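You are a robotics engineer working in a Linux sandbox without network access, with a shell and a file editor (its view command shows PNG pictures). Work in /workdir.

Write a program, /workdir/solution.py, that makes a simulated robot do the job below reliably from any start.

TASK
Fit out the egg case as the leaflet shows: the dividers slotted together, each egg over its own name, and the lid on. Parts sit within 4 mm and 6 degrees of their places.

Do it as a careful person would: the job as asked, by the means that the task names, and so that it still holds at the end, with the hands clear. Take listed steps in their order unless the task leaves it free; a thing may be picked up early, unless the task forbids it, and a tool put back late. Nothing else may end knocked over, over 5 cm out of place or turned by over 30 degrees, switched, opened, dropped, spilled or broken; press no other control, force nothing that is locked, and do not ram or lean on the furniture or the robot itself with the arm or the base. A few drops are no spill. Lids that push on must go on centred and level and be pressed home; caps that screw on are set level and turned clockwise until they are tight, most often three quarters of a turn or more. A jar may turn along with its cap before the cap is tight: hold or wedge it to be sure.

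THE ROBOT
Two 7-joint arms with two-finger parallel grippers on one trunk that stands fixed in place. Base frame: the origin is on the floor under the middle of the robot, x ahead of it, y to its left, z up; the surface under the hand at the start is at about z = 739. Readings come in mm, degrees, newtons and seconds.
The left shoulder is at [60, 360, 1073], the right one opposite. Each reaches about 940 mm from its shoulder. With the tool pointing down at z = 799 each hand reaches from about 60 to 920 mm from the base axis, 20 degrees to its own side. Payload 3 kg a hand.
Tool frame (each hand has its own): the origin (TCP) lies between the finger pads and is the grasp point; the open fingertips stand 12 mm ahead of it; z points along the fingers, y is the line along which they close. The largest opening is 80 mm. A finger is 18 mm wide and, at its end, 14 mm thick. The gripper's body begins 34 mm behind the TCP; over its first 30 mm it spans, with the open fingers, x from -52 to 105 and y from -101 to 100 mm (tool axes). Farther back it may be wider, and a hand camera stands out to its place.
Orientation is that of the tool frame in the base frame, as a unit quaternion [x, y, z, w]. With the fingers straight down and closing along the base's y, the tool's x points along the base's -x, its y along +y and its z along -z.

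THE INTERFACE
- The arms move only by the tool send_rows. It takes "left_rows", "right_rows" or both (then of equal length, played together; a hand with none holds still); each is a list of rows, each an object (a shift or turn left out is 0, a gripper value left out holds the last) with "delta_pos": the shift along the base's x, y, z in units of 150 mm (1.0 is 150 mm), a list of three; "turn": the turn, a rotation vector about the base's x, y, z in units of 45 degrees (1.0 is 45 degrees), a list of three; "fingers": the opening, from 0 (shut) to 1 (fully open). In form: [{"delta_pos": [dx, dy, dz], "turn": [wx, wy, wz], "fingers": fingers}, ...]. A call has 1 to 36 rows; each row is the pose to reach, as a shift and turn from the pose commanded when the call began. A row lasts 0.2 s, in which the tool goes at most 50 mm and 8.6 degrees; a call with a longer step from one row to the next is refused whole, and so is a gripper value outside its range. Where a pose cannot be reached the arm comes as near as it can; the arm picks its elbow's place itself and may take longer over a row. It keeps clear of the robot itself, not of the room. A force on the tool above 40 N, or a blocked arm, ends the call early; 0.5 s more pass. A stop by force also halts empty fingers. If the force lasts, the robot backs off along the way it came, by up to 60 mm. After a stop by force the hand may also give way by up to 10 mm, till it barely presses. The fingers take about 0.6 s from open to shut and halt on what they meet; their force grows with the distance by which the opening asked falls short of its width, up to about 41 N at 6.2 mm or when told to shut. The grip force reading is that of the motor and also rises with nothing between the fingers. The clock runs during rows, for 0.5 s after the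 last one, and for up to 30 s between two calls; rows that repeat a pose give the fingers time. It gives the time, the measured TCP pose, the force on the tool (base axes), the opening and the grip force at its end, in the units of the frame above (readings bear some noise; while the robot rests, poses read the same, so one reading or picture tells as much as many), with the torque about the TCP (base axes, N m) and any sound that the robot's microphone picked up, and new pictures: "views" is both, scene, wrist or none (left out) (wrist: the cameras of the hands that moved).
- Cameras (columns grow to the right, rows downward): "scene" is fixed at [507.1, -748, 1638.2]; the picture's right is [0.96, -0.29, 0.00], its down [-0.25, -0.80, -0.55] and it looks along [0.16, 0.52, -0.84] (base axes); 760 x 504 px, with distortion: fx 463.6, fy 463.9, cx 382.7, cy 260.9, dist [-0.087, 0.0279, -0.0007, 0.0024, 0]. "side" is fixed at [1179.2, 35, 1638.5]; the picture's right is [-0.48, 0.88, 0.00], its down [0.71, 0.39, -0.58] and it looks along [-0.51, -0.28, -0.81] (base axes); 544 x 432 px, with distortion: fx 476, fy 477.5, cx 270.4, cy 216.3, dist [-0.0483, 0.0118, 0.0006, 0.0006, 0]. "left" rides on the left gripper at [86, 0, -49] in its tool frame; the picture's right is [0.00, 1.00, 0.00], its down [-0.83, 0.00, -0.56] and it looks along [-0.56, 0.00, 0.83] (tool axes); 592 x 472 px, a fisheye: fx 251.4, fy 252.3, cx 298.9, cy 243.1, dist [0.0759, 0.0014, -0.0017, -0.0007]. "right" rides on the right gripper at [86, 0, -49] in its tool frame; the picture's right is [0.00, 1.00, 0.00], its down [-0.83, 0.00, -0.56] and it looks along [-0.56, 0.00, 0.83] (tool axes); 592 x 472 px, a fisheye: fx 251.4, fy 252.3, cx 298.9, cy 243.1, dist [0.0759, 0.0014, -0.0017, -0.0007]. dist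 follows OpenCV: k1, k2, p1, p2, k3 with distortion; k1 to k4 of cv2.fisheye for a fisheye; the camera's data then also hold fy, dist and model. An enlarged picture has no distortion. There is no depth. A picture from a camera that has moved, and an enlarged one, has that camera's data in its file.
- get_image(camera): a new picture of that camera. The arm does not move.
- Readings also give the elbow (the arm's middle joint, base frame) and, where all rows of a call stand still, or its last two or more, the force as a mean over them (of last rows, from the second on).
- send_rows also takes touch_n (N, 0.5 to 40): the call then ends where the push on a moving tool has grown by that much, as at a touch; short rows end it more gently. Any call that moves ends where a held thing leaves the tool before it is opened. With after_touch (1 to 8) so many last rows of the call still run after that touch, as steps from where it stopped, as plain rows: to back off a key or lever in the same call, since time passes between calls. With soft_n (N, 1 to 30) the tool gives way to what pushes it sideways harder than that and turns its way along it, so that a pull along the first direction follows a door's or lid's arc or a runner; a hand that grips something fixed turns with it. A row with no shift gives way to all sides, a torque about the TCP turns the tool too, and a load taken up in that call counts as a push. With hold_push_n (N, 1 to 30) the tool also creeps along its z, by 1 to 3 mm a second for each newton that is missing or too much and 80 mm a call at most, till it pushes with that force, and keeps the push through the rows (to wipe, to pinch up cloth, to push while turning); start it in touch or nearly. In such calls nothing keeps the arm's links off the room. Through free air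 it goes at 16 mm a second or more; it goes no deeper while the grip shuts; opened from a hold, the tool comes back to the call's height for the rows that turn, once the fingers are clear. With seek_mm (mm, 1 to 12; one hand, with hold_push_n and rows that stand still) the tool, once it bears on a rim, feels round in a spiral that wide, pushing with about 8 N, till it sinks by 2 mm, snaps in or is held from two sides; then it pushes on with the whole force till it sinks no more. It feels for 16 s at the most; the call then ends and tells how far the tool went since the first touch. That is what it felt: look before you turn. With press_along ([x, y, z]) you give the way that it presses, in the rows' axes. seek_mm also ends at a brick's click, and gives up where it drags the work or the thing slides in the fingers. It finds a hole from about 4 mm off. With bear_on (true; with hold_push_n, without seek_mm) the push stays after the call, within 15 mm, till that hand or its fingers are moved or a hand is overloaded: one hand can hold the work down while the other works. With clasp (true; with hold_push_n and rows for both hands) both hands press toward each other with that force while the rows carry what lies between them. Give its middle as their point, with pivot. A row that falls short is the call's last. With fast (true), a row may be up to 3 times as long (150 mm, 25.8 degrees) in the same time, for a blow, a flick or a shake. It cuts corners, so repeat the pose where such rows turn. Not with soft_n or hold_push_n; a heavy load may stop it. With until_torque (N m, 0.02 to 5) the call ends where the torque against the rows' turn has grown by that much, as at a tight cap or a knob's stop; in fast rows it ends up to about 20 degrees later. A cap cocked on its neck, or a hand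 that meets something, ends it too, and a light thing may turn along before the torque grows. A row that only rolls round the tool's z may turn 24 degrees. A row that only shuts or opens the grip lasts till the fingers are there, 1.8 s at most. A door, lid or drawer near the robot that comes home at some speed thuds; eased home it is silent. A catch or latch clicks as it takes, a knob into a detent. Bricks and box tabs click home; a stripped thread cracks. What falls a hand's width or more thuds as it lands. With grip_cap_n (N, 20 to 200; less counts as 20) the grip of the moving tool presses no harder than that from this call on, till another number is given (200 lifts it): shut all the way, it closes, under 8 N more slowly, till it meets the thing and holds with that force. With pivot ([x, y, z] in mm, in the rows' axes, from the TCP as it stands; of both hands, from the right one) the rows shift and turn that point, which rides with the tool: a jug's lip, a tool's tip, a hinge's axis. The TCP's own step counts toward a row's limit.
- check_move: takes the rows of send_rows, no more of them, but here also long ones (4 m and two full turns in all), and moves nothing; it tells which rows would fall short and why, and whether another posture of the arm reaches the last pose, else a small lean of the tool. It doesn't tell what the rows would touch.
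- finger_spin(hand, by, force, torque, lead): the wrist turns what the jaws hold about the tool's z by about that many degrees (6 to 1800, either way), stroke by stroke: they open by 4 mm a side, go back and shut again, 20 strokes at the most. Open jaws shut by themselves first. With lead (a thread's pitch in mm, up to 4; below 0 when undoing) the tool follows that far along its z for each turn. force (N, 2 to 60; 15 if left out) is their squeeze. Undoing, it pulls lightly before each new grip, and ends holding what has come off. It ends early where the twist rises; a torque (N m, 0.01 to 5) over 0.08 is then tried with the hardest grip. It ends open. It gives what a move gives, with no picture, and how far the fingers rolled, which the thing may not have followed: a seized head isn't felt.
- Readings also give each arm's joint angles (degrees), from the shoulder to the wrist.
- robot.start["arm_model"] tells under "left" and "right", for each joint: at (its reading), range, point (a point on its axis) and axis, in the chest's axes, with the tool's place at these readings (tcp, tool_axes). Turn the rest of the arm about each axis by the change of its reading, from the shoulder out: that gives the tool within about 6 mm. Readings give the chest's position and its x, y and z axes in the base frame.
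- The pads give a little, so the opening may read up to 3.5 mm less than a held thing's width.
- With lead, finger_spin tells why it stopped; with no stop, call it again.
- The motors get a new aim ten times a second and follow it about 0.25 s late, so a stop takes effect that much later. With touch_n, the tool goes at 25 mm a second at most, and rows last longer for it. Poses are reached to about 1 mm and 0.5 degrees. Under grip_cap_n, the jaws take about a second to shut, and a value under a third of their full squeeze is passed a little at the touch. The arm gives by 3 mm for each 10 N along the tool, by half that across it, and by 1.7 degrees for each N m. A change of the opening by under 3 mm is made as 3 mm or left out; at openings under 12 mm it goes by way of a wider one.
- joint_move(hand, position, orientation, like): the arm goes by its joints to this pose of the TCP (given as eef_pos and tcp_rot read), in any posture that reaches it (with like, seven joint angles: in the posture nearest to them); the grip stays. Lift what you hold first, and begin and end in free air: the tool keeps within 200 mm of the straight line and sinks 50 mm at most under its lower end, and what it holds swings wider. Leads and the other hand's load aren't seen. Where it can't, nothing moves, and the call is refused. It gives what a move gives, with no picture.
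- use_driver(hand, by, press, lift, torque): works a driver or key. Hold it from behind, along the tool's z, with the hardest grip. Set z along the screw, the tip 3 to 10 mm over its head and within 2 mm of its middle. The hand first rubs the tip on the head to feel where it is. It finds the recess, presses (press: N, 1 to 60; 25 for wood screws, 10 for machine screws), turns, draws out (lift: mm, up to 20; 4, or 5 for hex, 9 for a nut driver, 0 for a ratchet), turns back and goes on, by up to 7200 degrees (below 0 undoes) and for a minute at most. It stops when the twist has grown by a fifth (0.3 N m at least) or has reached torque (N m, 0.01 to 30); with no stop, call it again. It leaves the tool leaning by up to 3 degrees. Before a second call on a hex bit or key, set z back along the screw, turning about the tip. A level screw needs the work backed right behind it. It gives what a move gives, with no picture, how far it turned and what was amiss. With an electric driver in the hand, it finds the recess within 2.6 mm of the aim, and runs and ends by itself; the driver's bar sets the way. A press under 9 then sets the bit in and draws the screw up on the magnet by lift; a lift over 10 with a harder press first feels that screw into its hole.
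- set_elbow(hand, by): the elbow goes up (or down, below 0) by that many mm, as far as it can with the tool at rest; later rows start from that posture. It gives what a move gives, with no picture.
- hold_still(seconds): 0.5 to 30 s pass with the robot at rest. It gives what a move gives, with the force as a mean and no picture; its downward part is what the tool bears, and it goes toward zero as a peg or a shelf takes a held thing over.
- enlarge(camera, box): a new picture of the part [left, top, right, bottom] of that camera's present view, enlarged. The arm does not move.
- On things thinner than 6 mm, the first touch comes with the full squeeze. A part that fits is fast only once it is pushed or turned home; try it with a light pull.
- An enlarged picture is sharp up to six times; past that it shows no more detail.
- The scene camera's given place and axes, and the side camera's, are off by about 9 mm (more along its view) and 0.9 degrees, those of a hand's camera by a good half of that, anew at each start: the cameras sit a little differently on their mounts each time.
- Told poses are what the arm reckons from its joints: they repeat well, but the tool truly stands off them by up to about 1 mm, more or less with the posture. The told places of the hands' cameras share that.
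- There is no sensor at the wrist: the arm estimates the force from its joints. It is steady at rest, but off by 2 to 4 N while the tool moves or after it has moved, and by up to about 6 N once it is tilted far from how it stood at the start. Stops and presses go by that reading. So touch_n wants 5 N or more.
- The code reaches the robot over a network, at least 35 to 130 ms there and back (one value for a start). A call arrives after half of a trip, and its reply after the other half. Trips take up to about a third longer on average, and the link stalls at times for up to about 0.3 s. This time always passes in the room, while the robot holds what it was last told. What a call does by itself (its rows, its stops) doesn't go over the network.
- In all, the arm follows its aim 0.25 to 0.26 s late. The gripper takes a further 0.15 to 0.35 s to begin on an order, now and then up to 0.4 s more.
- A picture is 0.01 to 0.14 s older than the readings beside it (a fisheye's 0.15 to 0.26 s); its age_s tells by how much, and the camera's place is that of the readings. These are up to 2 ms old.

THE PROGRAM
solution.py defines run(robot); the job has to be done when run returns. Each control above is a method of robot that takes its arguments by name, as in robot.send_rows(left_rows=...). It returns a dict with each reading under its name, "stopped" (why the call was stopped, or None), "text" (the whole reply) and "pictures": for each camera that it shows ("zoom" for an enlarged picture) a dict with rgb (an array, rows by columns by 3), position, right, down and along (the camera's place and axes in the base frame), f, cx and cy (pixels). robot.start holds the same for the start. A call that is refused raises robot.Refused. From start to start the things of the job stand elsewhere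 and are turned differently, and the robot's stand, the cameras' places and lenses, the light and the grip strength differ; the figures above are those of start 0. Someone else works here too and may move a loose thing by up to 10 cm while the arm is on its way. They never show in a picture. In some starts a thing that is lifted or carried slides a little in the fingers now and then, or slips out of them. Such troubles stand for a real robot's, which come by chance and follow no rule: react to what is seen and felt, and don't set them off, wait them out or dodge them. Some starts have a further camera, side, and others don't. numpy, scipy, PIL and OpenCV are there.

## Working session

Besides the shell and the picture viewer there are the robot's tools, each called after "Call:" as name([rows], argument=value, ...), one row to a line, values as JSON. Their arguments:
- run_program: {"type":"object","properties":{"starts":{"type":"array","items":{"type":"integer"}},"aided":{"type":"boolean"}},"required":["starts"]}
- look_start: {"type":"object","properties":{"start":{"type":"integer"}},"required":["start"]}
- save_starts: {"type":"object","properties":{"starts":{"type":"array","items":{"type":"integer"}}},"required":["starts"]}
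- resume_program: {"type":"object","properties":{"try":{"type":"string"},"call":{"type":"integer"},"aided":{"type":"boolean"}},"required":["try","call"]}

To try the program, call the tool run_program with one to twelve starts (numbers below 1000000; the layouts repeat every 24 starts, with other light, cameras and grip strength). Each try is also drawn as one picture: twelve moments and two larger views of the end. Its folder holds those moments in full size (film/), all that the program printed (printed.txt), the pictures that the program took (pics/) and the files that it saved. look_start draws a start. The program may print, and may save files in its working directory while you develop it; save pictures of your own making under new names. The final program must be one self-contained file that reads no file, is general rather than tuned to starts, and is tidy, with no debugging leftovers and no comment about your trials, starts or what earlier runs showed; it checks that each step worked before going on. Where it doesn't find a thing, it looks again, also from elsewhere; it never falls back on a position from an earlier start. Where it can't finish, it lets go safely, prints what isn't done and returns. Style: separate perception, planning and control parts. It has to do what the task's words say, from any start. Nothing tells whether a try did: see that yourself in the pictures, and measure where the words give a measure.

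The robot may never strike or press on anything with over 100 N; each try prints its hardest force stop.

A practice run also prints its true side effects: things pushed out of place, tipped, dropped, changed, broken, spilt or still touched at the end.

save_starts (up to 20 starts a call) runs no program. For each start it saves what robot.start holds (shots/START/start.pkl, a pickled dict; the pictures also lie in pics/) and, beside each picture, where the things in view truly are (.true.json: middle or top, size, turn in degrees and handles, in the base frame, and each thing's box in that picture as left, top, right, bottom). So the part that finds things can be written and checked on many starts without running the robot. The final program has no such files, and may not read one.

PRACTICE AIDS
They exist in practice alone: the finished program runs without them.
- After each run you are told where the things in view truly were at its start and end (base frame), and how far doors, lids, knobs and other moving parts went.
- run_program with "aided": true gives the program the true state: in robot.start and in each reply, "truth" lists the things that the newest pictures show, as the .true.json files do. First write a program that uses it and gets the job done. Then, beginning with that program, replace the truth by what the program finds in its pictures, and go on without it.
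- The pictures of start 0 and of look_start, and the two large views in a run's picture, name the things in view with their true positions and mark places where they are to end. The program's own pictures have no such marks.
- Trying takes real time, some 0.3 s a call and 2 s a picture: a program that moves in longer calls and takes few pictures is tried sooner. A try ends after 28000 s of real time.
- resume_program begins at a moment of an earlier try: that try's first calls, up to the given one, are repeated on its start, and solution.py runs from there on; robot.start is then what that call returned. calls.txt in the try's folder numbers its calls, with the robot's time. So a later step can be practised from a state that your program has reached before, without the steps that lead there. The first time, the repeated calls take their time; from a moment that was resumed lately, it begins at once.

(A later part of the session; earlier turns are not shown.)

```bash
cd /workdir && ls && wc -l src/*.py && cat build.sh && cat src/00_geometry.py src/10_shapes.py src/20_vision.py
```

```text
build.sh
dev
pics
runs
shots
solution.py
src
start0
survey.py
survey2.py
  110 src/00_geometry.py
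  298 src/10_shapes.py
  246 src/20_vision.py
  149 src/25_search.py
   72 src/30_bench.py
   65 src/40_reach.py
  113 src/45_grasps.py
  168 src/50_planner.py
  128 src/60_arm.py
   47 src/65_pilot.py
  188 src/70_scout.py
  131 src/75_handling.py
   47 src/90_job.py
 1762 total
#!/bin/bash
# build.sh [extra files appended]
cd /workdir; (for f in src/*.py; do cat $f; echo; done | sed -e :a -e '/^\n*$/{$d;N;ba' -e '}'; cat "$@" </dev/null) > solution.py; python3 -c "import ast;ast.parse(open('solution.py').read())"; wc -l solution.py
"""Fit out the egg case: long divider, short dividers, back row, front row, lid.

The file has five parts: geometry, the shapes of the things, perception,
planning and control; the job at the end strings them together.
Lengths are in mm, angles in degrees and poses are 4 x 4 matrices.
"""
import collections
import contextlib
import functools
import itertools

import cv2
import numpy as np
from scipy import ndimage
from scipy.optimize import linear_sum_assignment
from scipy.spatial import ConvexHull
from scipy.spatial.transform import Rotation

# =============================================================================
# Geometry
# =============================================================================

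X, Y, Z = np.eye(3)


def frame(position=(0, 0, 0), turn=(0, 0, 0)):
    """The pose with this position and this rotation vector."""
    pose = np.eye(4)
    pose[:3, :3] = cv2.Rodrigues(np.radians(np.asarray(turn, float)))[0]
    pose[:3, 3] = position
    return pose


def inverse(pose):
    result = np.eye(4)
    result[:3, :3] = pose[:3, :3].T
    result[:3, 3] = -pose[:3, 3] @ pose[:3, :3]
    return result


def apply(pose, points):
    return np.asarray(points, float) @ pose[:3, :3].T + pose[:3, 3]


def apply_each(poses, points):
    """The points as each of a stack of poses places them."""
    return points @ poses[..., :3, :3].swapaxes(-1, -2) + poses[..., None, :3, 3]


def standing(x, y, height, yaw):
    """A stack of upright poses."""
    x, y, angle = np.broadcast_arrays(x, y, np.radians(yaw))
    poses = np.tile(frame(height * Z), (*x.shape, 1, 1))
    poses[..., 0, 0] = poses[..., 1, 1] = np.cos(angle)
    poses[..., 1, 0], poses[..., 0, 1] = np.sin(angle), -np.sin(angle)
    poses[..., 0, 3], poses[..., 1, 3] = x, y
    return poses


def shifted(pose, shift):
    return frame(shift) @ pose


def turn_of(pose):
    return Rotation.from_matrix(pose[:3, :3]).as_rotvec(degrees=True)


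def yaw_of(pose):
    return np.degrees(np.arctan2(pose[1, 0], pose[0, 0]))


def tilt_of(pose):
    return np.degrees(np.arccos(np.clip(pose[2, 2], -1, 1)))


def levelled(pose, height):
    """The upright pose at this height with the same x, y and yaw."""
    return frame((pose[0, 3], pose[1, 3], height), yaw_of(pose) * Z)


def step_between(start, end):
    """The shift and the turn, in the outer axes, that lead from start to end."""
    return end[:3, 3] - start[:3, 3], turn_of(end @ inverse(start))


def stepped(pose, shift, turn):
    """The pose after a shift and a turn about its own origin, in the outer axes."""
    result = frame(turn=turn) @ pose
    result[:3, 3] = pose[:3, 3] + shift
    return result


def length(vectors):
    return np.linalg.norm(vectors, axis=-1)


def unit(vectors):
    return vectors / (length(vectors)[..., None] + 1e-12)


def wrapped(angle):
    return (angle + 180) % 360 - 180


def circle(count):
    """Unit vectors spread evenly round the z axis."""
    angles = np.arange(count) * 2 * np.pi / count
    return np.stack([np.cos(angles), np.sin(angles), 0 * angles], axis=1)


# =============================================================================
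# Shapes. A thing's origin is the middle of its foot; x is its long way and,
# for the case and the eggs, -y is the side from which the names are read.
# =============================================================================

CASE_OUT, CASE_IN = (111.0, 59.0), (102.0, 50.0)  # half sizes
CASE_FLOOR, CASE_RIM = 8.0, 56.0
CELL_PITCH = 52.0
DIVIDER_HEIGHT, DIVIDER_THICKNESS = 24.0, 4.0
RACK_TOP = 8.0
RACK_SLOTS = (60.0, 20.0, -20.0, -60.0)  # the long divider's first
BOX_RADIUS, BOX_HEIGHT = 21.0, 15.0
LID_LIP, LID_TOP, LID_GLASS, LID_BAR = 7.0, 15.0, 11.5, 20.0
KNOB_RADIUS, KNOB_FOOT, KNOB_TOP = 11.0, 24.0, 34.0
FINGERTIP = 12.0

# Half lengths of the eggs in the leaflet's order: back row, then front row.
EGG_SIZES = {"thrush": 13.5, "dove": 15.5, "plover": 20.0, "rook": 19.0,
             "kestrel": 18.5, "grebe": 18.0, "nightjar": 16.0, "starling": 15.0}
CELLS = np.array([(column * CELL_PITCH, row * CELL_PITCH, CASE_FLOOR)
                  for row in (0.5, -0.5) for column in (-1.5, -0.5, 0.5, 1.5)])
DOTS = CELLS + 14.0 * Y  # each name has a dot in its egg's colour

DARKER, EITHER, BRIGHTER = -1, 0, 1  # how the picture looks beyond an edge


def block(xs, ys, zs):
    return np.array(list(itertools.product(xs, ys, zs)), float)


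def drum(radius, low, high, count=16):
    return np.vstack([circle(count) * radius + low * Z, circle(count) * radius + high * Z])


def edge_rows(points, tangents, outwards, beyond):
    """Pieces of edge, one a row: middle, half piece, outward direction, contrast."""
    rows = np.empty((len(points), 10))
    rows[:, :3], rows[:, 3:6], rows[:, 6:9], rows[:, 9] = points, tangents, outwards, beyond
    return rows


def line(start, end, outward, beyond=EITHER, piece=8.0):
    start, end = np.array(start, float), np.array(end, float)
    count = max(2, int(length(end - start) / piece))
    shares = (np.arange(count)[:, None] + 1) / (count + 1)
    return edge_rows(start + shares * (end - start), (end - start) / (2 * count + 2),
                     outward, beyond)


def rectangle(half_x, half_y, height, beyond=EITHER):
    sides = []
    for sign in (-1, 1):
        x, y = sign * half_x, sign * half_y
        sides += [line((x, -half_y, height), (x, half_y, height), sign * X, beyond, 6.0),
                  line((-half_x, y, height), (half_x, y, height), sign * Y, beyond, 9.0)]
    return np.vstack(sides)


def ring(centre, radius, count, beyond=EITHER):
    outwards = circle(count)
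    return edge_rows(centre + radius * outwards, np.cross(Z, outwards) * radius * 0.08,
                     outwards, beyond)


def outline(points, eye, count, beyond=EITHER):
    """Evenly spread pieces of the outline of a convex body as seen from the eye."""
    ahead = unit(points.mean(axis=0) - eye)
    across = unit(np.cross(ahead, np.eye(3)[np.argmin(np.abs(ahead))]))
    plane = np.array([across, np.cross(ahead, across)])
    seen = (points - eye) @ plane.T / ((points - eye) @ ahead)[:, None]
    corners = ConvexHull(seen).vertices
    following = np.roll(corners, -1)
    sides = seen[following] - seen[corners]
    way = np.concatenate([[0], np.cumsum(length(sides))])
    wanted = (np.arange(count) + 0.5) / count * way[-1]
    side = np.searchsorted(way, wanted) - 1
    share = ((wanted - way[side]) / length(sides[side]))[:, None]
    middles = points[corners[side]] * (1 - share) + points[following[side]] * share
    tangents = unit(sides[side] @ plane)
    piece = way[-1] * length(middles[0] - eye) / count
    return edge_rows(middles, tangents * piece * 0.4, np.cross(tangents, ahead), beyond)


class Shape:
    """A union of convex solids, each given by its corners, and the edges it shows."""

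    def __init__(self, solids, edges=(), rim=()):
        self.solids = solids
        self.corners = np.vstack(solids)
        self.faces = [np.unique(ConvexHull(solid).equations.round(6), axis=0)
                      for solid in solids]
        self.fixed_edges = np.vstack([np.empty((0, 10)), *edges])
        self.rim = np.vstack([np.empty((0, 10)), *rim])
        known = np.vstack([self.fixed_edges, self.rim])
        self.from_above = known[length(known[:, 3:5]) > 2]  # the long level edges
        self.middle = (self.corners.min(axis=0) + self.corners.max(axis=0)) / 2
        self.radius = length(self.corners - self.middle).max()

    def passages(self, starts, rays, margin):
        """Where rays enter and leave each solid, grown by the margin, as multiples of the ray."""
        for faces in self.faces:
            rate = rays @ faces[:, :3].T + 1e-9
            crossing = (margin - faces[:, 3] - starts @ faces[:, :3].T) / rate
            yield (np.where(rate < 0, crossing, -np.inf).max(axis=1),
                   np.where(rate > 0, crossing, np.inf).min(axis=1))

    def hides(self, eye, points, margin):
        """Which points lie behind the shape as seen from the eye."""
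        return np.any([np.maximum(enters, 0) < np.minimum(leaves, 1)
                       for enters, leaves in self.passages(eye, points - eye, margin)], axis=0)

    def overlap(self, pose, points, margin):
        """How far the points must rise to lie above the shape; below 0 if they may sink."""
        near = length(points[:, :2] - apply(pose, self.middle)[:2]) < self.radius + 2 * margin
        if not near.any():
            return -np.inf
        passages = self.passages(apply(inverse(pose), points[near]), pose[2, :3], margin)
        return max(leaves[enters < leaves].max(initial=-np.inf) for enters, leaves in passages)

    def wireframe(self):
        """Points along the edges and across the faces, closer together on small solids."""
        points = []
        for solid in self.solids:
            spacing = np.clip(length(np.ptp(solid, axis=0)) / 25, 1.5, 7.0)
            sides = {pair for triangle in ConvexHull(solid).simplices
                     for pair in itertools.combinations(sorted(triangle), 2)}
            dense = np.vstack([np.linspace(solid[a], solid[b],
                                           int(length(solid[a] - solid[b]) / spacing) + 2)
                               for a, b in sides])
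            kept = np.unique(np.rint(dense / spacing), axis=0, return_index=True)[1]
            points += [solid, dense[kept]]
        return np.vstack(points)

    def edges(self, eye):
        return self.fixed_edges[~self.hides(eye, self.fixed_edges[:, :3], -0.45)]


class CaseShape(Shape):
    def __init__(self):
        (out_x, out_y), (in_x, in_y) = CASE_OUT, CASE_IN
        solids = [block((-out_x, out_x), (-out_y, out_y), (0, CASE_FLOOR))]
        for sign in (-1, 1):
            solids += [block((sign * in_x, sign * out_x), (-out_y, out_y), (0, CASE_RIM)),
                       block((-out_x, out_x), (sign * in_y, sign * out_y), (0, CASE_RIM))]
        super().__init__(solids, [rectangle(in_x, in_y, CASE_FLOOR, DARKER),
                                  rectangle(in_x + 0.2, in_y + 0.2, CASE_RIM - 0.2),
                                  rectangle(out_x - 0.2, out_y - 0.2, 0.3, BRIGHTER),
                                  *(ring(dot, 4.9, 10) for dot in DOTS)],
                         [rectangle(out_x - 0.2, out_y - 0.2, CASE_RIM - 0.3)])

    def edges(self, eye):
        return np.vstack([super().edges(eye), against_table(self.rim, eye)])


def against_table(top_edges, eye):
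    """Top edges of a dark thing: where the side below is turned away, the table shows."""
    edges = top_edges.copy()
    edges[np.sum((eye - edges[:, :3]) * edges[:, 6:9], axis=1) < 0, 9] = BRIGHTER
    return edges


class DividerShape(Shape):
    """A board with slots to half its height, open at the top or at the bottom."""

    def __init__(self, half_length, slots, slots_up):
        self.half_length = half_length
        half, top = DIVIDER_THICKNESS / 2, DIVIDER_HEIGHT
        mouth, back = (top, 0.0) if slots_up else (0.0, top)
        opens = Z if slots_up else -Z
        cuts = [-half_length, *(x + side for x in slots for side in (-2.5, 2.5)), half_length]
        bars = [(-half_length, half_length, back, -opens)]
        bars += [(low, high, mouth, opens) for low, high in zip(cuts[::2], cuts[1::2])]
        solids, edges = [], []
        for low, high, z, outward in bars:
            solids.append(block((low, high), (-half, half), (z, top / 2 if z == back else back)))
            for x, side in ((low, -X), (high, X)):
                edges.append(line((x, -half, z), (x, half, z), side + outward, piece=1.0))
                edges += [line((x, y, z), (x, y, top / 2), side, piece=4.0) for y in (-half, half)]
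            edges += [line((low, y, z), (high, y, z), y * Y + outward) for y in (-half, half)]
        super().__init__(solids, edges)

    def edges(self, eye):
        return self.fixed_edges[~self.hides(eye, self.fixed_edges[:, :3], -0.02)]


class EggShape(Shape):
    """An egg fixed on cotton in a round black box that has a label in front."""

    def __init__(self, half_length):
        self.half_length, self.half_width = half_length, 0.74 * half_length
        self.centre = (12.0 + 0.92 * self.half_width) * Z
        self.shell = self.ovoid(31, 40)
        self.box = drum(BOX_RADIUS - 0.2, 1.0, BOX_HEIGHT - 0.6, 48)
        self.egg_alone = Shape([self.ovoid(9, 12)])
        self.box_alone = Shape([drum(BOX_RADIUS, 0, BOX_HEIGHT)])
        super().__init__([self.ovoid(7, 8), *self.box_alone.solids])
        self.cotton = ring(15.3 * Z, 19.4, 48, DARKER)
        self.from_above = np.vstack([self.cotton[::2], ring(0 * Z, BOX_RADIUS, 24, BRIGHTER),
                                     ring(BOX_HEIGHT * Z, BOX_RADIUS + 1, 24, BRIGHTER)])
        sine, cosine = np.sin(np.radians(50.4)), np.cos(np.radians(50.4))
        self.label = np.vstack([
            line((s * 21.2 * sine, -21.2 * cosine, 3), (s * 21.2 * sine, -21.2 * cosine, 12),
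                 (s * cosine, sine, 0), DARKER, 1.0) for s in (-1, 1)])

    def ovoid(self, rings, count):
        along = np.linspace(0, np.pi, rings)[:, None]
        girth = self.half_width * np.sin(along) * (1 - 0.11 * np.cos(along))
        around = circle(count)
        points = np.broadcast_arrays(self.half_length * np.cos(along),
                                     girth * around[:, 0], girth * around[:, 1])
        return np.stack(points, axis=-1).reshape(-1, 3) + self.centre

    def edges(self, eye):
        radial = unit(self.label[:, :3] * (1, 1, 0))
        facing = np.sum(unit(eye - self.label[:, :3]) * radial, axis=1) > 0.15
        below = [outline(self.box, eye, 48, BRIGHTER), self.label[facing]]
        if unit(eye - BOX_HEIGHT * Z)[2] > 0.15:
            below.append(self.cotton)
        below = np.vstack(below)
        shell = outline(self.shell, eye, 56)
        return np.vstack([shell[shell[:, 2] > BOX_HEIGHT + 1],
                          below[~self.egg_alone.hides(eye, below[:, :3], 1.0)]])


class LidShape(Shape):
    def __init__(self):
        out_x, out_y = CASE_OUT
        in_x, in_y = out_x - LID_BAR, out_y - LID_BAR
        solids = [drum(KNOB_RADIUS, LID_GLASS, KNOB_TOP)]
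        for sign in (-1, 1):
            solids += [block((sign * in_x, sign * out_x), (-out_y, out_y), (LID_LIP, LID_TOP)),
< truncated lines 371-375 >
....knob = np.vstack([drum(KNOB_RADIUS, KNOB_FOOT, KNOB_TOP - 2.5, 32),
                               drum(KNOB_RADIUS - 0.7, KNOB_FOOT, KNOB_TOP - 0.8, 32),
                               drum(KNOB_RADIUS - 2.5, KNOB_FOOT, KNOB_TOP, 32)])

    def edges(self, eye):
        fixed = self.fixed_edges[~self.hides(eye, self.fixed_edges[:, :3], -0.25)]
        beside = np.sum(unit(eye - fixed[:, :3]) * fixed[:, 6:9], axis=1) > 0.1
        rim = against_table(self.rim, eye)
        return np.vstack([fixed[beside | (fixed[:, 9] == EITHER)], outline(self.knob, eye, 32),
                          rim[~self.hides(eye, rim[:, :3], -0.45)]])


class HandShape(Shape):
    """The gripper in its tool frame, at one opening."""

    def __init__(self, opening):
        fingers, bulk, edges = [], [], []
        for sign in (-1, 1):
            def ys(*offsets):
                return [sign * (opening / 2 + offset) for offset in offsets]
            face, root, seam, back = ys(0, 8.3, 9.5, 14.5)
            fingers += [
                np.vstack([block((-8.75, 8.75), (face, back), (-5.4, 9.0)),
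                           block((-5.5, 5.5), (face, back), (FINGERTIP,))]),
                np.vstack([block((-9, 9), ys(8.3, 16), (-5.4,)),
                           block((-10.5, 10.5), ys(18, 26.3), (-22,))]),
                block((-10.5, 10.5), ys(12, 26.3), (-22, -34))]
            edges += [line((8.75, seam, -5.4), (8.75, seam, 8), sign * Y, BRIGHTER, 1.0),
                      line((-8.75, root, -5.6), (8.75, root, -5.6), sign * Y, BRIGHTER, 1.5),
                      line((-8.75, face, -5.4), (-8.75, root, -5.6), -Z, BRIGHTER, 1.0),
                      line((7.3, face, 10.8), (7.3, seam, 10.9), Z, BRIGHTER, 1.0)]
            bulk.append(np.vstack([fingers[-3], fingers[-1]]))
        body = [np.vstack([block((-17, 17), (-98, 98), (-34,)),
                           block((-22, 22), (-104, 104), (-44, -110))]),
                block((-53, -22), (-19, 19), (-43, -82)),
                block((76, 118), (-18, 18), (-44, -84))]
        super().__init__(bulk + body, edges)
        self.in_view = Shape(fingers + body[:1])

    def edges(self, eye):
        return self.fixed_edges


@functools.lru_cache(maxsize=None)
def hand_shape(opening):
    return HandShape(opening)


CASE, LID = CaseShape(), LidShape()
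RACK = Shape([block((-95, 95), (-75, 75), (0, RACK_TOP)),
              *(block((sign * 68, sign * 84), (53, 67), (0, 17)) for sign in (-1, 1)),
              *(block((sign * 24, sign * 40), (-67, 27), (0, 17)) for sign in (-1, 1))],
             [rectangle(95, 75, RACK_TOP)])
LEAFLET = Shape([np.vstack([block((-210, 210), (-96, 96), (0,)),
                            block((-210, 210), (43,), (265,))])],
                [line((-210, -96, 2), (210, -96, 2), -Y, DARKER, 40.0),
                 *(line((210 * sign, -96, 2), (210 * sign, 10, 202), sign * X, DARKER, 33.0)
                   for sign in (-1, 1))])
LONG_DIVIDER = DividerShape(101.5, (-CELL_PITCH, 0, CELL_PITCH), slots_up=True)
SHORT_DIVIDER = DividerShape(49.0, (0,), slots_up=False)
EGGS = {name: EggShape(size) for name, size in EGG_SIZES.items()}


# =============================================================================
# Perception: pictures, and fitting shapes to their edges
# =============================================================================

# The told axes of a hand's camera in the tool frame, as columns.
CAMERA_AXES = Rotation.from_matrix(
    [[0, -0.827, -0.5622], [1, 0, 0], [0, -0.5622, 0.827]]).as_matrix()


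def told_camera_pose(picture):
    pose = frame(picture["position"])
    axes = np.column_stack([picture["right"], picture["down"], picture["along"]])
    pose[:3, :3] = Rotation.from_matrix(axes).as_matrix()
    return pose


class Lens:
    """Maps points in a camera's axes to the pixels of one of its pictures."""

    def __init__(self, picture):
        self.focal = np.array([picture["f"], picture.get("fy", picture["f"])], float)
        self.centre = np.array([picture["cx"], picture["cy"]], float)
        self.model, self.dist = picture.get("model"), picture.get("dist")
        self.size = np.array(picture["rgb"].shape[1::-1])

    def project(self, points):
        across, depth = points[..., :2], points[..., 2:]
        if self.model == "fisheye":
            radius = length(across)[..., None] + 1e-9
            angle = np.arctan2(radius, depth)
            flat = across / radius * angle * np.polyval([*self.dist[::-1], 1], angle ** 2)
        else:
            flat = across / np.maximum(depth, 1e-3)
            if self.model == "radial":
                k1, k2, p1, p2 = self.dist[:4]
                square = np.minimum(np.sum(flat ** 2, axis=-1, keepdims=True), 4.0)
                skew = np.array([p2, p1])
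                flat = (flat * (1 + k1 * square + k2 * square ** 2 + 2 * (flat @ skew)[..., None])
                        + square * skew)
        return flat * self.focal + self.centre

    def shows(self, points, border=3):
        pixels = self.project(points)
        inside = np.all((pixels > border) & (pixels < self.size - 1 - border), axis=-1)
        return inside & (unit(points)[..., 2] > 0.45)

    def box_round(self, points):
        """The part of the picture to enlarge so as to see the points, but not its very rim."""
        flat = points[:, :2] / np.maximum(points[:, 2:], 1.0)
        limit = np.array([1.4, 1.12])
        low = np.clip(flat.min(axis=0) - 0.04, -limit, limit - 0.3)
        high = np.clip(flat.max(axis=0) + 0.04, low + 0.1, limit)
        pixels = np.clip(self.project(block(*zip(low, high), (1,))), 0, self.size - 1)
        return [int(value) for value in (*pixels.min(axis=0), *pixels.max(axis=0))]


class View:
    """A picture, the pose of its camera and what of the robot stands in the way."""

    def __init__(self, picture, pose, tool=None, screens=()):
        self.image = picture["rgb"].astype(np.float32)
        self.lens = Lens(picture)
        self.pose, self.tool, self.screens = pose, tool, list(screens)

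    def project(self, points):
        return self.lens.project(apply(inverse(self.pose), points))

    def sample(self, pixels):
        """The colours at these pixels, in an array of any shape."""
        grid = pixels.reshape(-1, pixels.shape[-2], 2).astype(np.float32)
        colours = cv2.remap(self.image, grid, None, cv2.INTER_LINEAR,
                            borderMode=cv2.BORDER_REPLICATE)
        return colours.reshape(*pixels.shape[:-1], 3)

    def sees(self, points, screens=()):
        """Which of the points are in the picture and behind none of the (shape, pose) pairs."""
        seen = self.lens.shows(apply(inverse(self.pose), points))
        for shape, pose in [*self.screens, *screens]:
            back = inverse(pose)
            seen[seen] = ~shape.hides(apply(back, self.pose[:3, 3]), apply(back, points[seen]), 1.0)
        return seen


class EdgeScan:
    """How strongly a picture changes across the expected edges of one shape.

    `place` maps the parameters being fitted to the shape's pose in the camera's
    axes. Each edge piece gets a profile of STEPS steps to either side of it.
    """
    STEPS = 32

    def __init__(self, view, edges, place, values, spread):
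        pose = place(values)
        points = edges[:, :3]

        def pixels_of(at, shift=0.0):
            return view.lens.project(apply(at, points + shift))

        pixels = pixels_of(pose)
        along = pixels_of(pose, edges[:, 3:6]) - pixels
        normals = unit(along)[:, ::-1] * (1, -1)
        outward = np.sum((pixels_of(pose, 0.3 * edges[:, 6:9]) - pixels) * normals, axis=1)
        normals *= np.where(outward < 0, -1, 1)[:, None]
        slopes = np.column_stack([
            np.sum((pixels_of(place(values + 0.01 * axis)) - pixels) * normals, axis=1) / 0.01
            for axis in np.eye(len(values))])
        step = np.maximum(0.3, 2.2 * length(slopes * spread) / self.STEPS)
        offsets = np.arange(-self.STEPS, self.STEPS + 1) * step[:, None]
        strip = pixels[:, None] + offsets[..., None] * normals[:, None]
        colours = np.mean([view.sample(strip + share * along[:, None])
                           for share in np.linspace(-1, 1, 7)], axis=0)
        blur = max(0.7, 0.8 / np.median(step))
        change = ndimage.gaussian_filter1d(colours, blur, axis=1, order=1, mode="nearest")
        level = ndimage.gaussian_filter1d(colours.mean(axis=2), 20, axis=1, mode="nearest")
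        change *= (np.maximum(3.5 / step[:, None], 2.5 * blur) / (level + 15))[..., None]
        bright = change.mean(axis=2)
        strength = np.hypot(bright, 1.5 * length(change - bright[..., None]))
        self.strength = np.where(bright * edges[:, 9:] < -0.02, 0.15 * strength, strength)
        self.slopes = slopes / step[:, None]
        per_mm = view.lens.focal[0] / length(apply(pose, points))
        self.noise = np.hypot(0.4, 0.15 * per_mm) / step


def edge_peaks(strength):
    """Worth (0 to 1) and exact place of the local maxima along each profile."""
    left, middle, right = strength[:, :-2], strength[:, 1:-1], strength[:, 2:]
    strongest = ndimage.maximum_filter1d(middle, 15, axis=1)
    peak = (middle >= left) & (middle > right) & (middle > 0.4 * strongest)
    worth = np.where(peak, middle ** 2 / (middle ** 2 + 0.1 ** 2), 0.0)
    worth *= 0.75 + 0.25 * np.minimum(middle / 0.5, 1.0)
    offset = np.where(peak, 0.5 * (left - right) / np.minimum(left - 2 * middle + right, -1e-9), 0)
    return worth, np.arange(middle.shape[1]) - middle.shape[1] // 2 + offset


def best_shift(worth, slopes, noise, spread):
    """The change of the parameters that lays most edges on peaks, by an annealed search."""
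    random = np.random.default_rng(0)
    tries = random.normal(size=(1500, len(spread))) * spread
    rows, middle = np.arange(len(worth)), worth.shape[1] // 2
    gaps = np.arange(-12, 13)
    around = np.lib.stride_tricks.sliding_window_view(np.pad(worth, ((0, 0), (12, 12))), 25, axis=1)
    stiffness = slopes.T @ slopes / len(slopes)
    for width in (5.0, 4.0, 3.0, 2.2, 1.6, 1.2, 0.9, 0.7):
        widths = np.hypot(width, noise)[:, None, None]
        field = (around * np.exp(-0.5 * (gaps / widths) ** 2)).max(axis=2)
        field[:, [0, -1]] = 0
        places = np.clip(np.rint(tries @ slopes.T).astype(int) + middle, 0, 2 * middle)
        scores = field[rows, places].mean(axis=1) - 0.004 * np.sum((tries / spread) ** 2, axis=1)
        best = tries[np.argsort(-scores)[:40]]
        scatter = np.linalg.inv(stiffness * len(spread) / width ** 2 + np.diag(6 / spread ** 2))
        jitter = random.multivariate_normal(0 * spread, scatter, 800)
        tries = np.vstack([best, np.repeat(best, 20, axis=0) + jitter])
    return best[0]


def fit_edges(sightings, spread):
    """Fit parameters, expected within `spread` of zero, to edges in pictures.

    `sightings(values)` lists (view, edges, place). Returns the values and the
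    share of the edges that were found where these values put them.
    """
    spread = np.array(spread, float)
    values, quality = np.zeros(len(spread)), 0.0
    for scale in (1.0, 0.25, 0.05):
        scans = [EdgeScan(view, edges, place, values, spread * scale)
                 for view, edges, place in sightings(values) if len(edges)]
        if sum(len(scan.noise) for scan in scans) < 12:
            return values, 0.0
        worth, places = edge_peaks(np.vstack([scan.strength for scan in scans]))
        slopes = np.vstack([scan.slopes for scan in scans])
        noise = np.concatenate([scan.noise for scan in scans])
        shift = best_shift(worth, slopes, noise, spread * scale) if scale > 0.1 else 0 * spread
        noise, rows = np.hypot(noise, 0.4), np.arange(len(worth))
        for _ in range(6):
            misses = (places - (slopes @ shift)[:, None]) / noise[:, None]
            support = worth * np.exp(-misses ** 2 / 8)
            chosen = support.argmax(axis=1)
            weighted = slopes.T * support[rows, chosen] / noise ** 2
            shift = np.linalg.solve(weighted @ slopes + np.diag(4 / spread ** 2),
                                    weighted @ places[rows, chosen] - 4 * values / spread ** 2)
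        values, quality = values + shift, support[rows, chosen].mean()
    return values, quality


def fit_pose(shape, guess, views, spread, screens=(), axes=None):
    """The pose near the guess at which the shape fits the views, and the fit's quality.

    `spread` gives the doubt in x, y, z and in the turns about them, in the frame
    `axes` (by default that of the guess); 0 holds that part of the pose.
    """
    axes = guess if axes is None else axes
    spread = np.array(spread, float)
    free, rest = np.eye(6)[spread > 0], inverse(axes) @ guess

    def pose_at(values):
        change = values @ free
        return axes @ frame(change[:3], change[3:]) @ rest

    def sightings(values):
        pose = pose_at(values)
        for view in views:
            edges = shape.edges(apply(inverse(pose), view.pose[:3, 3]))
            yield (view, edges[view.sees(apply(pose, edges[:, :3]), screens)],
                   lambda at, back=inverse(view.pose): back @ pose_at(at))

    values, quality = fit_edges(sightings, spread[spread > 0])
    return pose_at(values), quality


def fit_mount(mount, finger_view, opening, case_views, case):
    """Where a hand's camera truly sits in the tool frame, and where the empty case stands.

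    The pads tie the camera to the tool; the case, seen from several poses of the
    hand, gives its direction.
    """
    pads = hand_shape(opening).fixed_edges

    def mount_at(values):
        return frame(values[:3], values[3:6]) @ mount

    def case_at(values):
        return case @ frame(values[6:9], values[9] * Z)

    def fit_pads(shift):
        offset = np.r_[shift, 0, 0, 0]
        sighting = (finger_view, pads, lambda at: inverse(mount_at(at + offset)))
        values, quality = fit_edges(lambda _: [sighting], (4, 4, 4, 0.4, 0.1, 0.4))
        return values + offset, quality

    def all_seen(values):
        yield finger_view, pads, lambda at: inverse(mount_at(at))
        for view in case_views:
            view.pose = view.tool @ mount_at(values)
            edges = CASE.edges(apply(inverse(case_at(values)), view.pose[:3, 3]))
            yield (view, edges[view.sees(apply(case_at(values), edges[:, :3]))],
                   lambda at, tool=view.tool: inverse(tool @ mount_at(at)) @ case_at(at))

    values, pad_quality = max(map(fit_pads, block((-4, 4), (-3, 3), (-5, 5))), key=lambda f: f[1])
    mount = mount_at(values)
    case_views[0].pose = case_views[0].tool @ mount
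    case, quality = fit_pose(CASE, case, case_views[:1], (8, 8, 8, 0, 0, 3))
    for doubt in (1.5, 0.8, 0.4):
        values, quality = fit_edges(all_seen, doubt * np.repeat((0.4, 0.6, 2, 0.6), (3, 3, 3, 1)))
        mount, case = mount_at(values), case_at(values)
    return mount, case, min(quality, pad_quality)
```

```bash
cd /workdir && cat src/25_search.py src/30_bench.py src/40_reach.py
```

```text
# =============================================================================
# Perception: searching the table
# =============================================================================

class PlanView:
    """The edges in some views, laid out on level planes as if seen from straight above."""
    CORNER, SIZE, CELL, DIRECTIONS = np.array([340.0, -780.0]), (230, 390), 4.0, 24

    def __init__(self, views, table):
        self.views, self.table, self.layers = views, table, {}

    def brightening(self, view, height):
        """For each direction, how clearly the view gets brighter that way near each cell."""
        cells = np.moveaxis(np.mgrid[:2 * self.SIZE[0], :2 * self.SIZE[1], :1], 0, -1)[:, :, 0]
        points = cells * self.CELL / 2 + (*self.CORNER, self.table + height)
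        plan = cv2.GaussianBlur(np.log(view.sample(view.project(points)) + 15), None, 0.7)
        along_x, along_y = np.gradient(plan, axis=(0, 1))
        slopes = along_x + 1j * along_y
        slope = np.take_along_axis(slopes, np.abs(slopes).argmax(axis=2)[..., None], 2)[..., 0]
        clear, heading = np.abs(slope) ** 2 / (np.abs(slope) ** 2 + 0.035 ** 2), np.angle(slope)
        angles = np.arange(self.DIRECTIONS, dtype=np.float32) * 2 * np.pi / self.DIRECTIONS
        answers = (clear * np.exp(14 * (np.cos(heading - angle) - 1)) for angle in angles)
        return [cv2.GaussianBlur(cv2.dilate(each, None), None, 1.0)[::2, ::2] for each in answers]

    def layer(self, height):
        if height not in self.layers:
            self.layers[height] = np.max([self.brightening(view, height) for view in self.views], 0)
        return self.layers[height]

    def match(self, edges, yaw):
        """How well level edges, turned by the yaw, fit with their origin at each cell."""
        turned = frame(turn=yaw * Z)
        cells = np.rint(apply(turned, edges[:, :3]) / self.CELL).astype(int)
        outward = apply(turned, edges[:, 6:9])
        ways = np.rint(np.arctan2(outward[:, 1], outward[:, 0]) / (2 * np.pi) * self.DIRECTIONS)
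        pad = np.abs(cells[:, :2]).max() + 1
        total = np.zeros(np.add(self.SIZE, 2 * pad), np.float32)
        for (x, y, z), way, beyond in zip(cells, ways.astype(int), edges[:, 9]):
            layer = self.layer(z // 2 * 2 * self.CELL)
            brighter = layer[way % self.DIRECTIONS]
            darker = layer[(way + self.DIRECTIONS // 2) % self.DIRECTIONS]
            total[pad - x:-pad - x, pad - y:-pad - y] += (
                brighter if beyond > 0 else darker if beyond < 0 else np.maximum(brighter, darker))
        return total[pad:-pad, pad:-pad] / len(edges)

    def candidates(self, edges, yaws, count, apart):
        """The best (score, pose) pairs for a thing that stands on the table."""
        scores = np.array([self.match(edges, yaw) for yaw in yaws])
        best = scores.max(axis=0)
        peaks = np.argwhere(best == ndimage.maximum_filter(best, int(2 * apart / self.CELL) | 1))
        peaks = sorted(map(tuple, peaks), key=lambda cell: -best[cell])[:count]
        return [(best[cell], frame((*(self.CORNER + self.CELL * np.array(cell)), self.table),
                                   yaws[scores[(..., *cell)].argmax()] * Z)) for cell in peaks]


def filled_rack_edges():
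    edges = [RACK.from_above]
    for shape, y in zip((LONG_DIVIDER, *3 * [SHORT_DIVIDER]), RACK_SLOTS):
        top = shape.from_above[shape.from_above[:, 2] > 0]
        edges.append(top + np.r_[0, y, RACK_TOP, np.zeros(7)])
    return np.vstack(edges)


def likely_poses(shape, plans, count):
    """The poses, best first, at which the plans suggest that a shape stands."""
    edges, yaws = shape.from_above, np.arange(-180, 0, 3)
    if isinstance(shape, EggShape):
        yaws = [0]
    elif shape is RACK:
        edges, yaws = filled_rack_edges(), np.arange(-180, 180, 4)
    elif shape is LEAFLET:
        edges = shape.fixed_edges
    found = [each for plan in plans for each in plan.candidates(edges, yaws, count, 20)]
    poses = []
    for _, pose in sorted(found, key=lambda each: -each[0]):
        if all(length(pose[:2, 3] - other[:2, 3]) > 20 for other in poses):
            poses.append(pose)
    return poses[:count]


def colour_at(view, points):
    return np.median(view.sample(view.project(points)), axis=0)


def tint(view, points, whites):
    """A colour, judged against white nearby and counting hue more than brightness."""
    ratio = np.log((colour_at(view, points) + 4) / (colour_at(view, whites) + 4))
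    return ratio - 0.6 * ratio.mean()


def facing(view, pose):
    """Directions round an egg's box, in its own frame, that face the camera."""
    eye = apply(inverse(pose), view.pose[:3, 3])
    return circle(48)[circle(48) @ unit(eye * (1, 1, 0)) > 0.35]


def egg_tint(view, pose):
    crown = 25 * Z + np.vstack([circle(12) * radius for radius in (2, 4, 6)])
    return tint(view, apply(pose, crown), apply(pose, BOX_HEIGHT * Z + 17 * facing(view, pose)))


def dot_tints(views, case):
    """The tint of each dot in the empty case, from the views that show it best."""
    tints = []
    for dot in DOTS:
        spot, paper = apply(case, dot + 2 * circle(8)), apply(case, dot + 8 * circle(16))
        shown = np.array([view.sees(paper, [(CASE, case)]).mean() for view in views])
        tints.append(np.median([tint(view, spot, paper) for view in
                                itertools.compress(views, shown == shown.max())], axis=0))
    return np.array(tints)


def label_agreement(view, pose):
    """The share of the box's near side that is light or dark as this pose would have it."""
    around = facing(view, pose)
    cotton = colour_at(view, apply(pose, BOX_HEIGHT * Z + 17 * around)).mean()
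    wall = BOX_RADIUS * around[:, None] + np.arange(4, 18)[:, None] * Z
    light = view.sample(view.project(apply(pose, wall))).mean(axis=2)
    black, label = np.median(light.min(axis=1)), np.percentile(light[:, :8], 70, axis=1)
    return np.mean((label > black + 0.3 * (cotton - black)) == (around[:, 1] < -0.64))


def fit_egg(shape, place, view, screens):
    """The pose and fit quality of an egg that stands about there, turned any way."""
    guesses = [place @ frame(turn=yaw * Z) for yaw in range(0, 360, 40)]
    agreement = np.array([label_agreement(view, guess) for guess in guesses])
    fits = [fit_pose(shape, guess, [view], (3, 3, 0, 0, 0, 15), screens)
            for guess in itertools.compress(guesses, agreement > agreement.max() - 0.25)]
    return max(fits, key=lambda fit: fit[1] + 0.5 * label_agreement(view, fit[0]))


Sighting = collections.namedtuple("Sighting", "view place tint")  # of an egg not yet named


def name_eggs(shapes, dots, sightings, screens):
    """Match sightings to eggs by colour and size: (index of the egg, pose, quality, tint)."""
    tints = np.array([sighting.tint for sighting in sightings])
    costs = length(dots[:, None] - dots.mean(axis=0) - tints + tints.mean(axis=0))
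    likely = costs < 0.15 + np.maximum(costs.min(axis=0), costs.min(axis=1)[:, None])

    @functools.lru_cache(maxsize=None)
    def fit(egg, seen):
        return fit_egg(shapes[egg], sightings[seen].place, sightings[seen].view, screens)

    for egg, seen in np.argwhere(likely):
        costs[egg, seen] -= 2 * (fit(egg, seen)[1] - 0.5)
    return [(egg, *fit(egg, seen), tints[seen])
            for egg, seen in zip(*linear_sum_assignment(costs))]

# =============================================================================
# Perception: what is known to stand where
# =============================================================================

class Thing:
    def __init__(self, name, shape, seats=()):
        self.name, self.shape = name, shape
        self.seats = list(seats)  # its possible places, in the frame of the case
        self.pose = None          # unknown until it has been seen
        self.home = None          # the rack or the case, while it stands in one
        self.tint = None          # an egg's colour

    @property
    def is_egg(self):
        return isinstance(self.shape, EggShape)

    @property
    def is_divider(self):
        return isinstance(self.shape, DividerShape)


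class Bench:
    """The things of the job. `parts` lists those to be fitted, in the order of work."""

    def __init__(self):
        self.table = None    # its height
        self.outline = None  # round the part of the table that is known to bear things
        self.case, self.rack = Thing("case", CASE), Thing("rack", RACK)
        self.leaflet = Thing("leaflet", LEAFLET)
        self.dividers = [Thing("long divider", LONG_DIVIDER, [frame(CASE_FLOOR * Z)])]
        for name, x in (("middle", 0), ("left", -CELL_PITCH), ("right", CELL_PITCH)):
            seats = [frame((x, 0, CASE_FLOOR), yaw * Z) for yaw in (90, -90)]
            self.dividers.append(Thing(name + " short divider", SHORT_DIVIDER, seats))
        self.eggs = [Thing(name + " egg", shape, [frame(cell)])
                     for (name, shape), cell in zip(EGGS.items(), CELLS)]
        self.lid = Thing("lid", LID, [frame((CASE_RIM - LID_LIP) * Z)])
        # Within a row the middle eggs go first, the smaller one ahead: that leaves
        # the fingers most room.
        eggs = sorted(self.eggs, key=lambda egg: (
            -egg.seats[0][1, 3], abs(egg.seats[0][0, 3]), egg.shape.half_length))
        self.parts = [*self.dividers, *eggs, self.lid]
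        self.things = [self.case, self.rack, self.leaflet, *self.parts]

    def others(self, *left_out):
        """The (shape, pose) pairs of everything that has been seen, but for these."""
        return [(thing.shape, thing.pose) for thing in self.things
                if thing.pose is not None and thing not in left_out]

    def contents(self, holder):
        return [part for part in self.parts if part.home is holder]

    def update(self, thing, pose):
        """Note a thing's new pose; what stands in it goes along."""
        for part in self.contents(thing):
            part.pose = pose @ inverse(thing.pose) @ part.pose
        thing.pose = pose

    @contextlib.contextmanager
    def supposing(self, thing, pose):
        """Have a thing stand elsewhere for a while, to plan with."""
        true_pose = thing.pose
        self.update(thing, pose)
        yield
        self.update(thing, true_pose)

    def misfit(self, part):
        """How far a part is from its place in the case, in mm and in degrees."""
        steps = [step_between(self.case.pose @ seat @ frame(part.shape.middle),
                              part.pose @ frame(part.shape.middle)) for seat in part.seats]
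        shift, turn = min(steps, key=lambda step: length(step[1]))
        return length(shift), length(turn)

# =============================================================================
# Planning: what an arm reaches
# =============================================================================

DOWN = frame(turn=180 * Y)  # fingers down, camera toward the robot


def tool_pose(position, yaw=0.0, lean=(0, 0, 0)):
    """The tool pointing down, turned by the yaw and then leaned by a rotation vector."""
    return frame(position, lean) @ frame(turn=yaw * Z) @ DOWN


def lean_of(tool):
    return unit(np.cross(tool[:3, 2], Z)) * (180 - tilt_of(tool))


class Reach:
    """The limits of one arm, taken from the robot's own model of it."""

    def __init__(self, start, side):
        model = start["arm_model"][side]
        joints = np.array(model["point"], float)
        shoulder, elbow, wrist = joints[1], joints[3], joints[5]
        fingers = np.array(model["tool_axes"][2], float)
        self.shoulder = shoulder + start["chest position"]
        self.upper_arm, self.forearm = length(elbow - shoulder), length(wrist - elbow)
        self.hand = (model["tcp"] - wrist) @ fingers
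        self.crank = length(model["tcp"] - wrist - self.hand * fingers)
        low, high = model["range"][6]
        self.easy_twist = -(low + high) / 2 * np.sign(model["axis"][6] @ fingers)
        self.twist_range = (high - low) / 2

    def bearing(self, tools):
        away = tools[..., :3, 3] - self.shoulder
        return np.degrees(np.arctan2(away[..., 1], away[..., 0]))

    def twist(self, tools):
        """How far the last joint stands from the middle of its range."""
        upright = tools @ DOWN
        yaw = np.arctan2(upright[..., 1, 0] - upright[..., 0, 1],
                         upright[..., 0, 0] + upright[..., 1, 1])
        return wrapped(np.degrees(yaw) - self.bearing(tools) - self.easy_twist)

    def yaw(self, tools):
        """The tool's yaw, counted on past half a turn the way the wrist has to go."""
        return self.bearing(tools) + self.easy_twist + self.twist(tools)

    def slack(self, tools):
        """How much further the arm could stretch at each pose; below 0 if it can't get there."""
        fingers = tools[..., :3, 2]
        flange = tools[..., :3, 3] - self.hand * fingers - self.shoulder
        wrist = flange - self.crank * unit(np.cross(fingers, np.cross(flange, fingers)))
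        span = length(wrist)
        at_wrist = (span ** 2 + self.forearm ** 2 - self.upper_arm ** 2) / (2 * span * self.forearm)
        bend = np.degrees(np.arccos(np.sum(unit(wrist) * fingers, axis=-1))
                          - np.arccos(np.clip(at_wrist, -1, 1)))
        in_range = (0 < bend) & (bend < 150) & (abs(self.twist(tools)) < self.twist_range - 15)
        return np.where(in_range, self.upper_arm + self.forearm - span, -100.0)

    def strain(self, tools, least_slack=4.0):
        """A cost that grows toward the arm's limits and is endless beyond them."""
        slack = self.slack(tools)
        cost = 150 / (abs(slack) + 3) + 3 * (self.twist(tools) / 150) ** 4
        return np.where(slack > least_slack, cost, np.inf)
```

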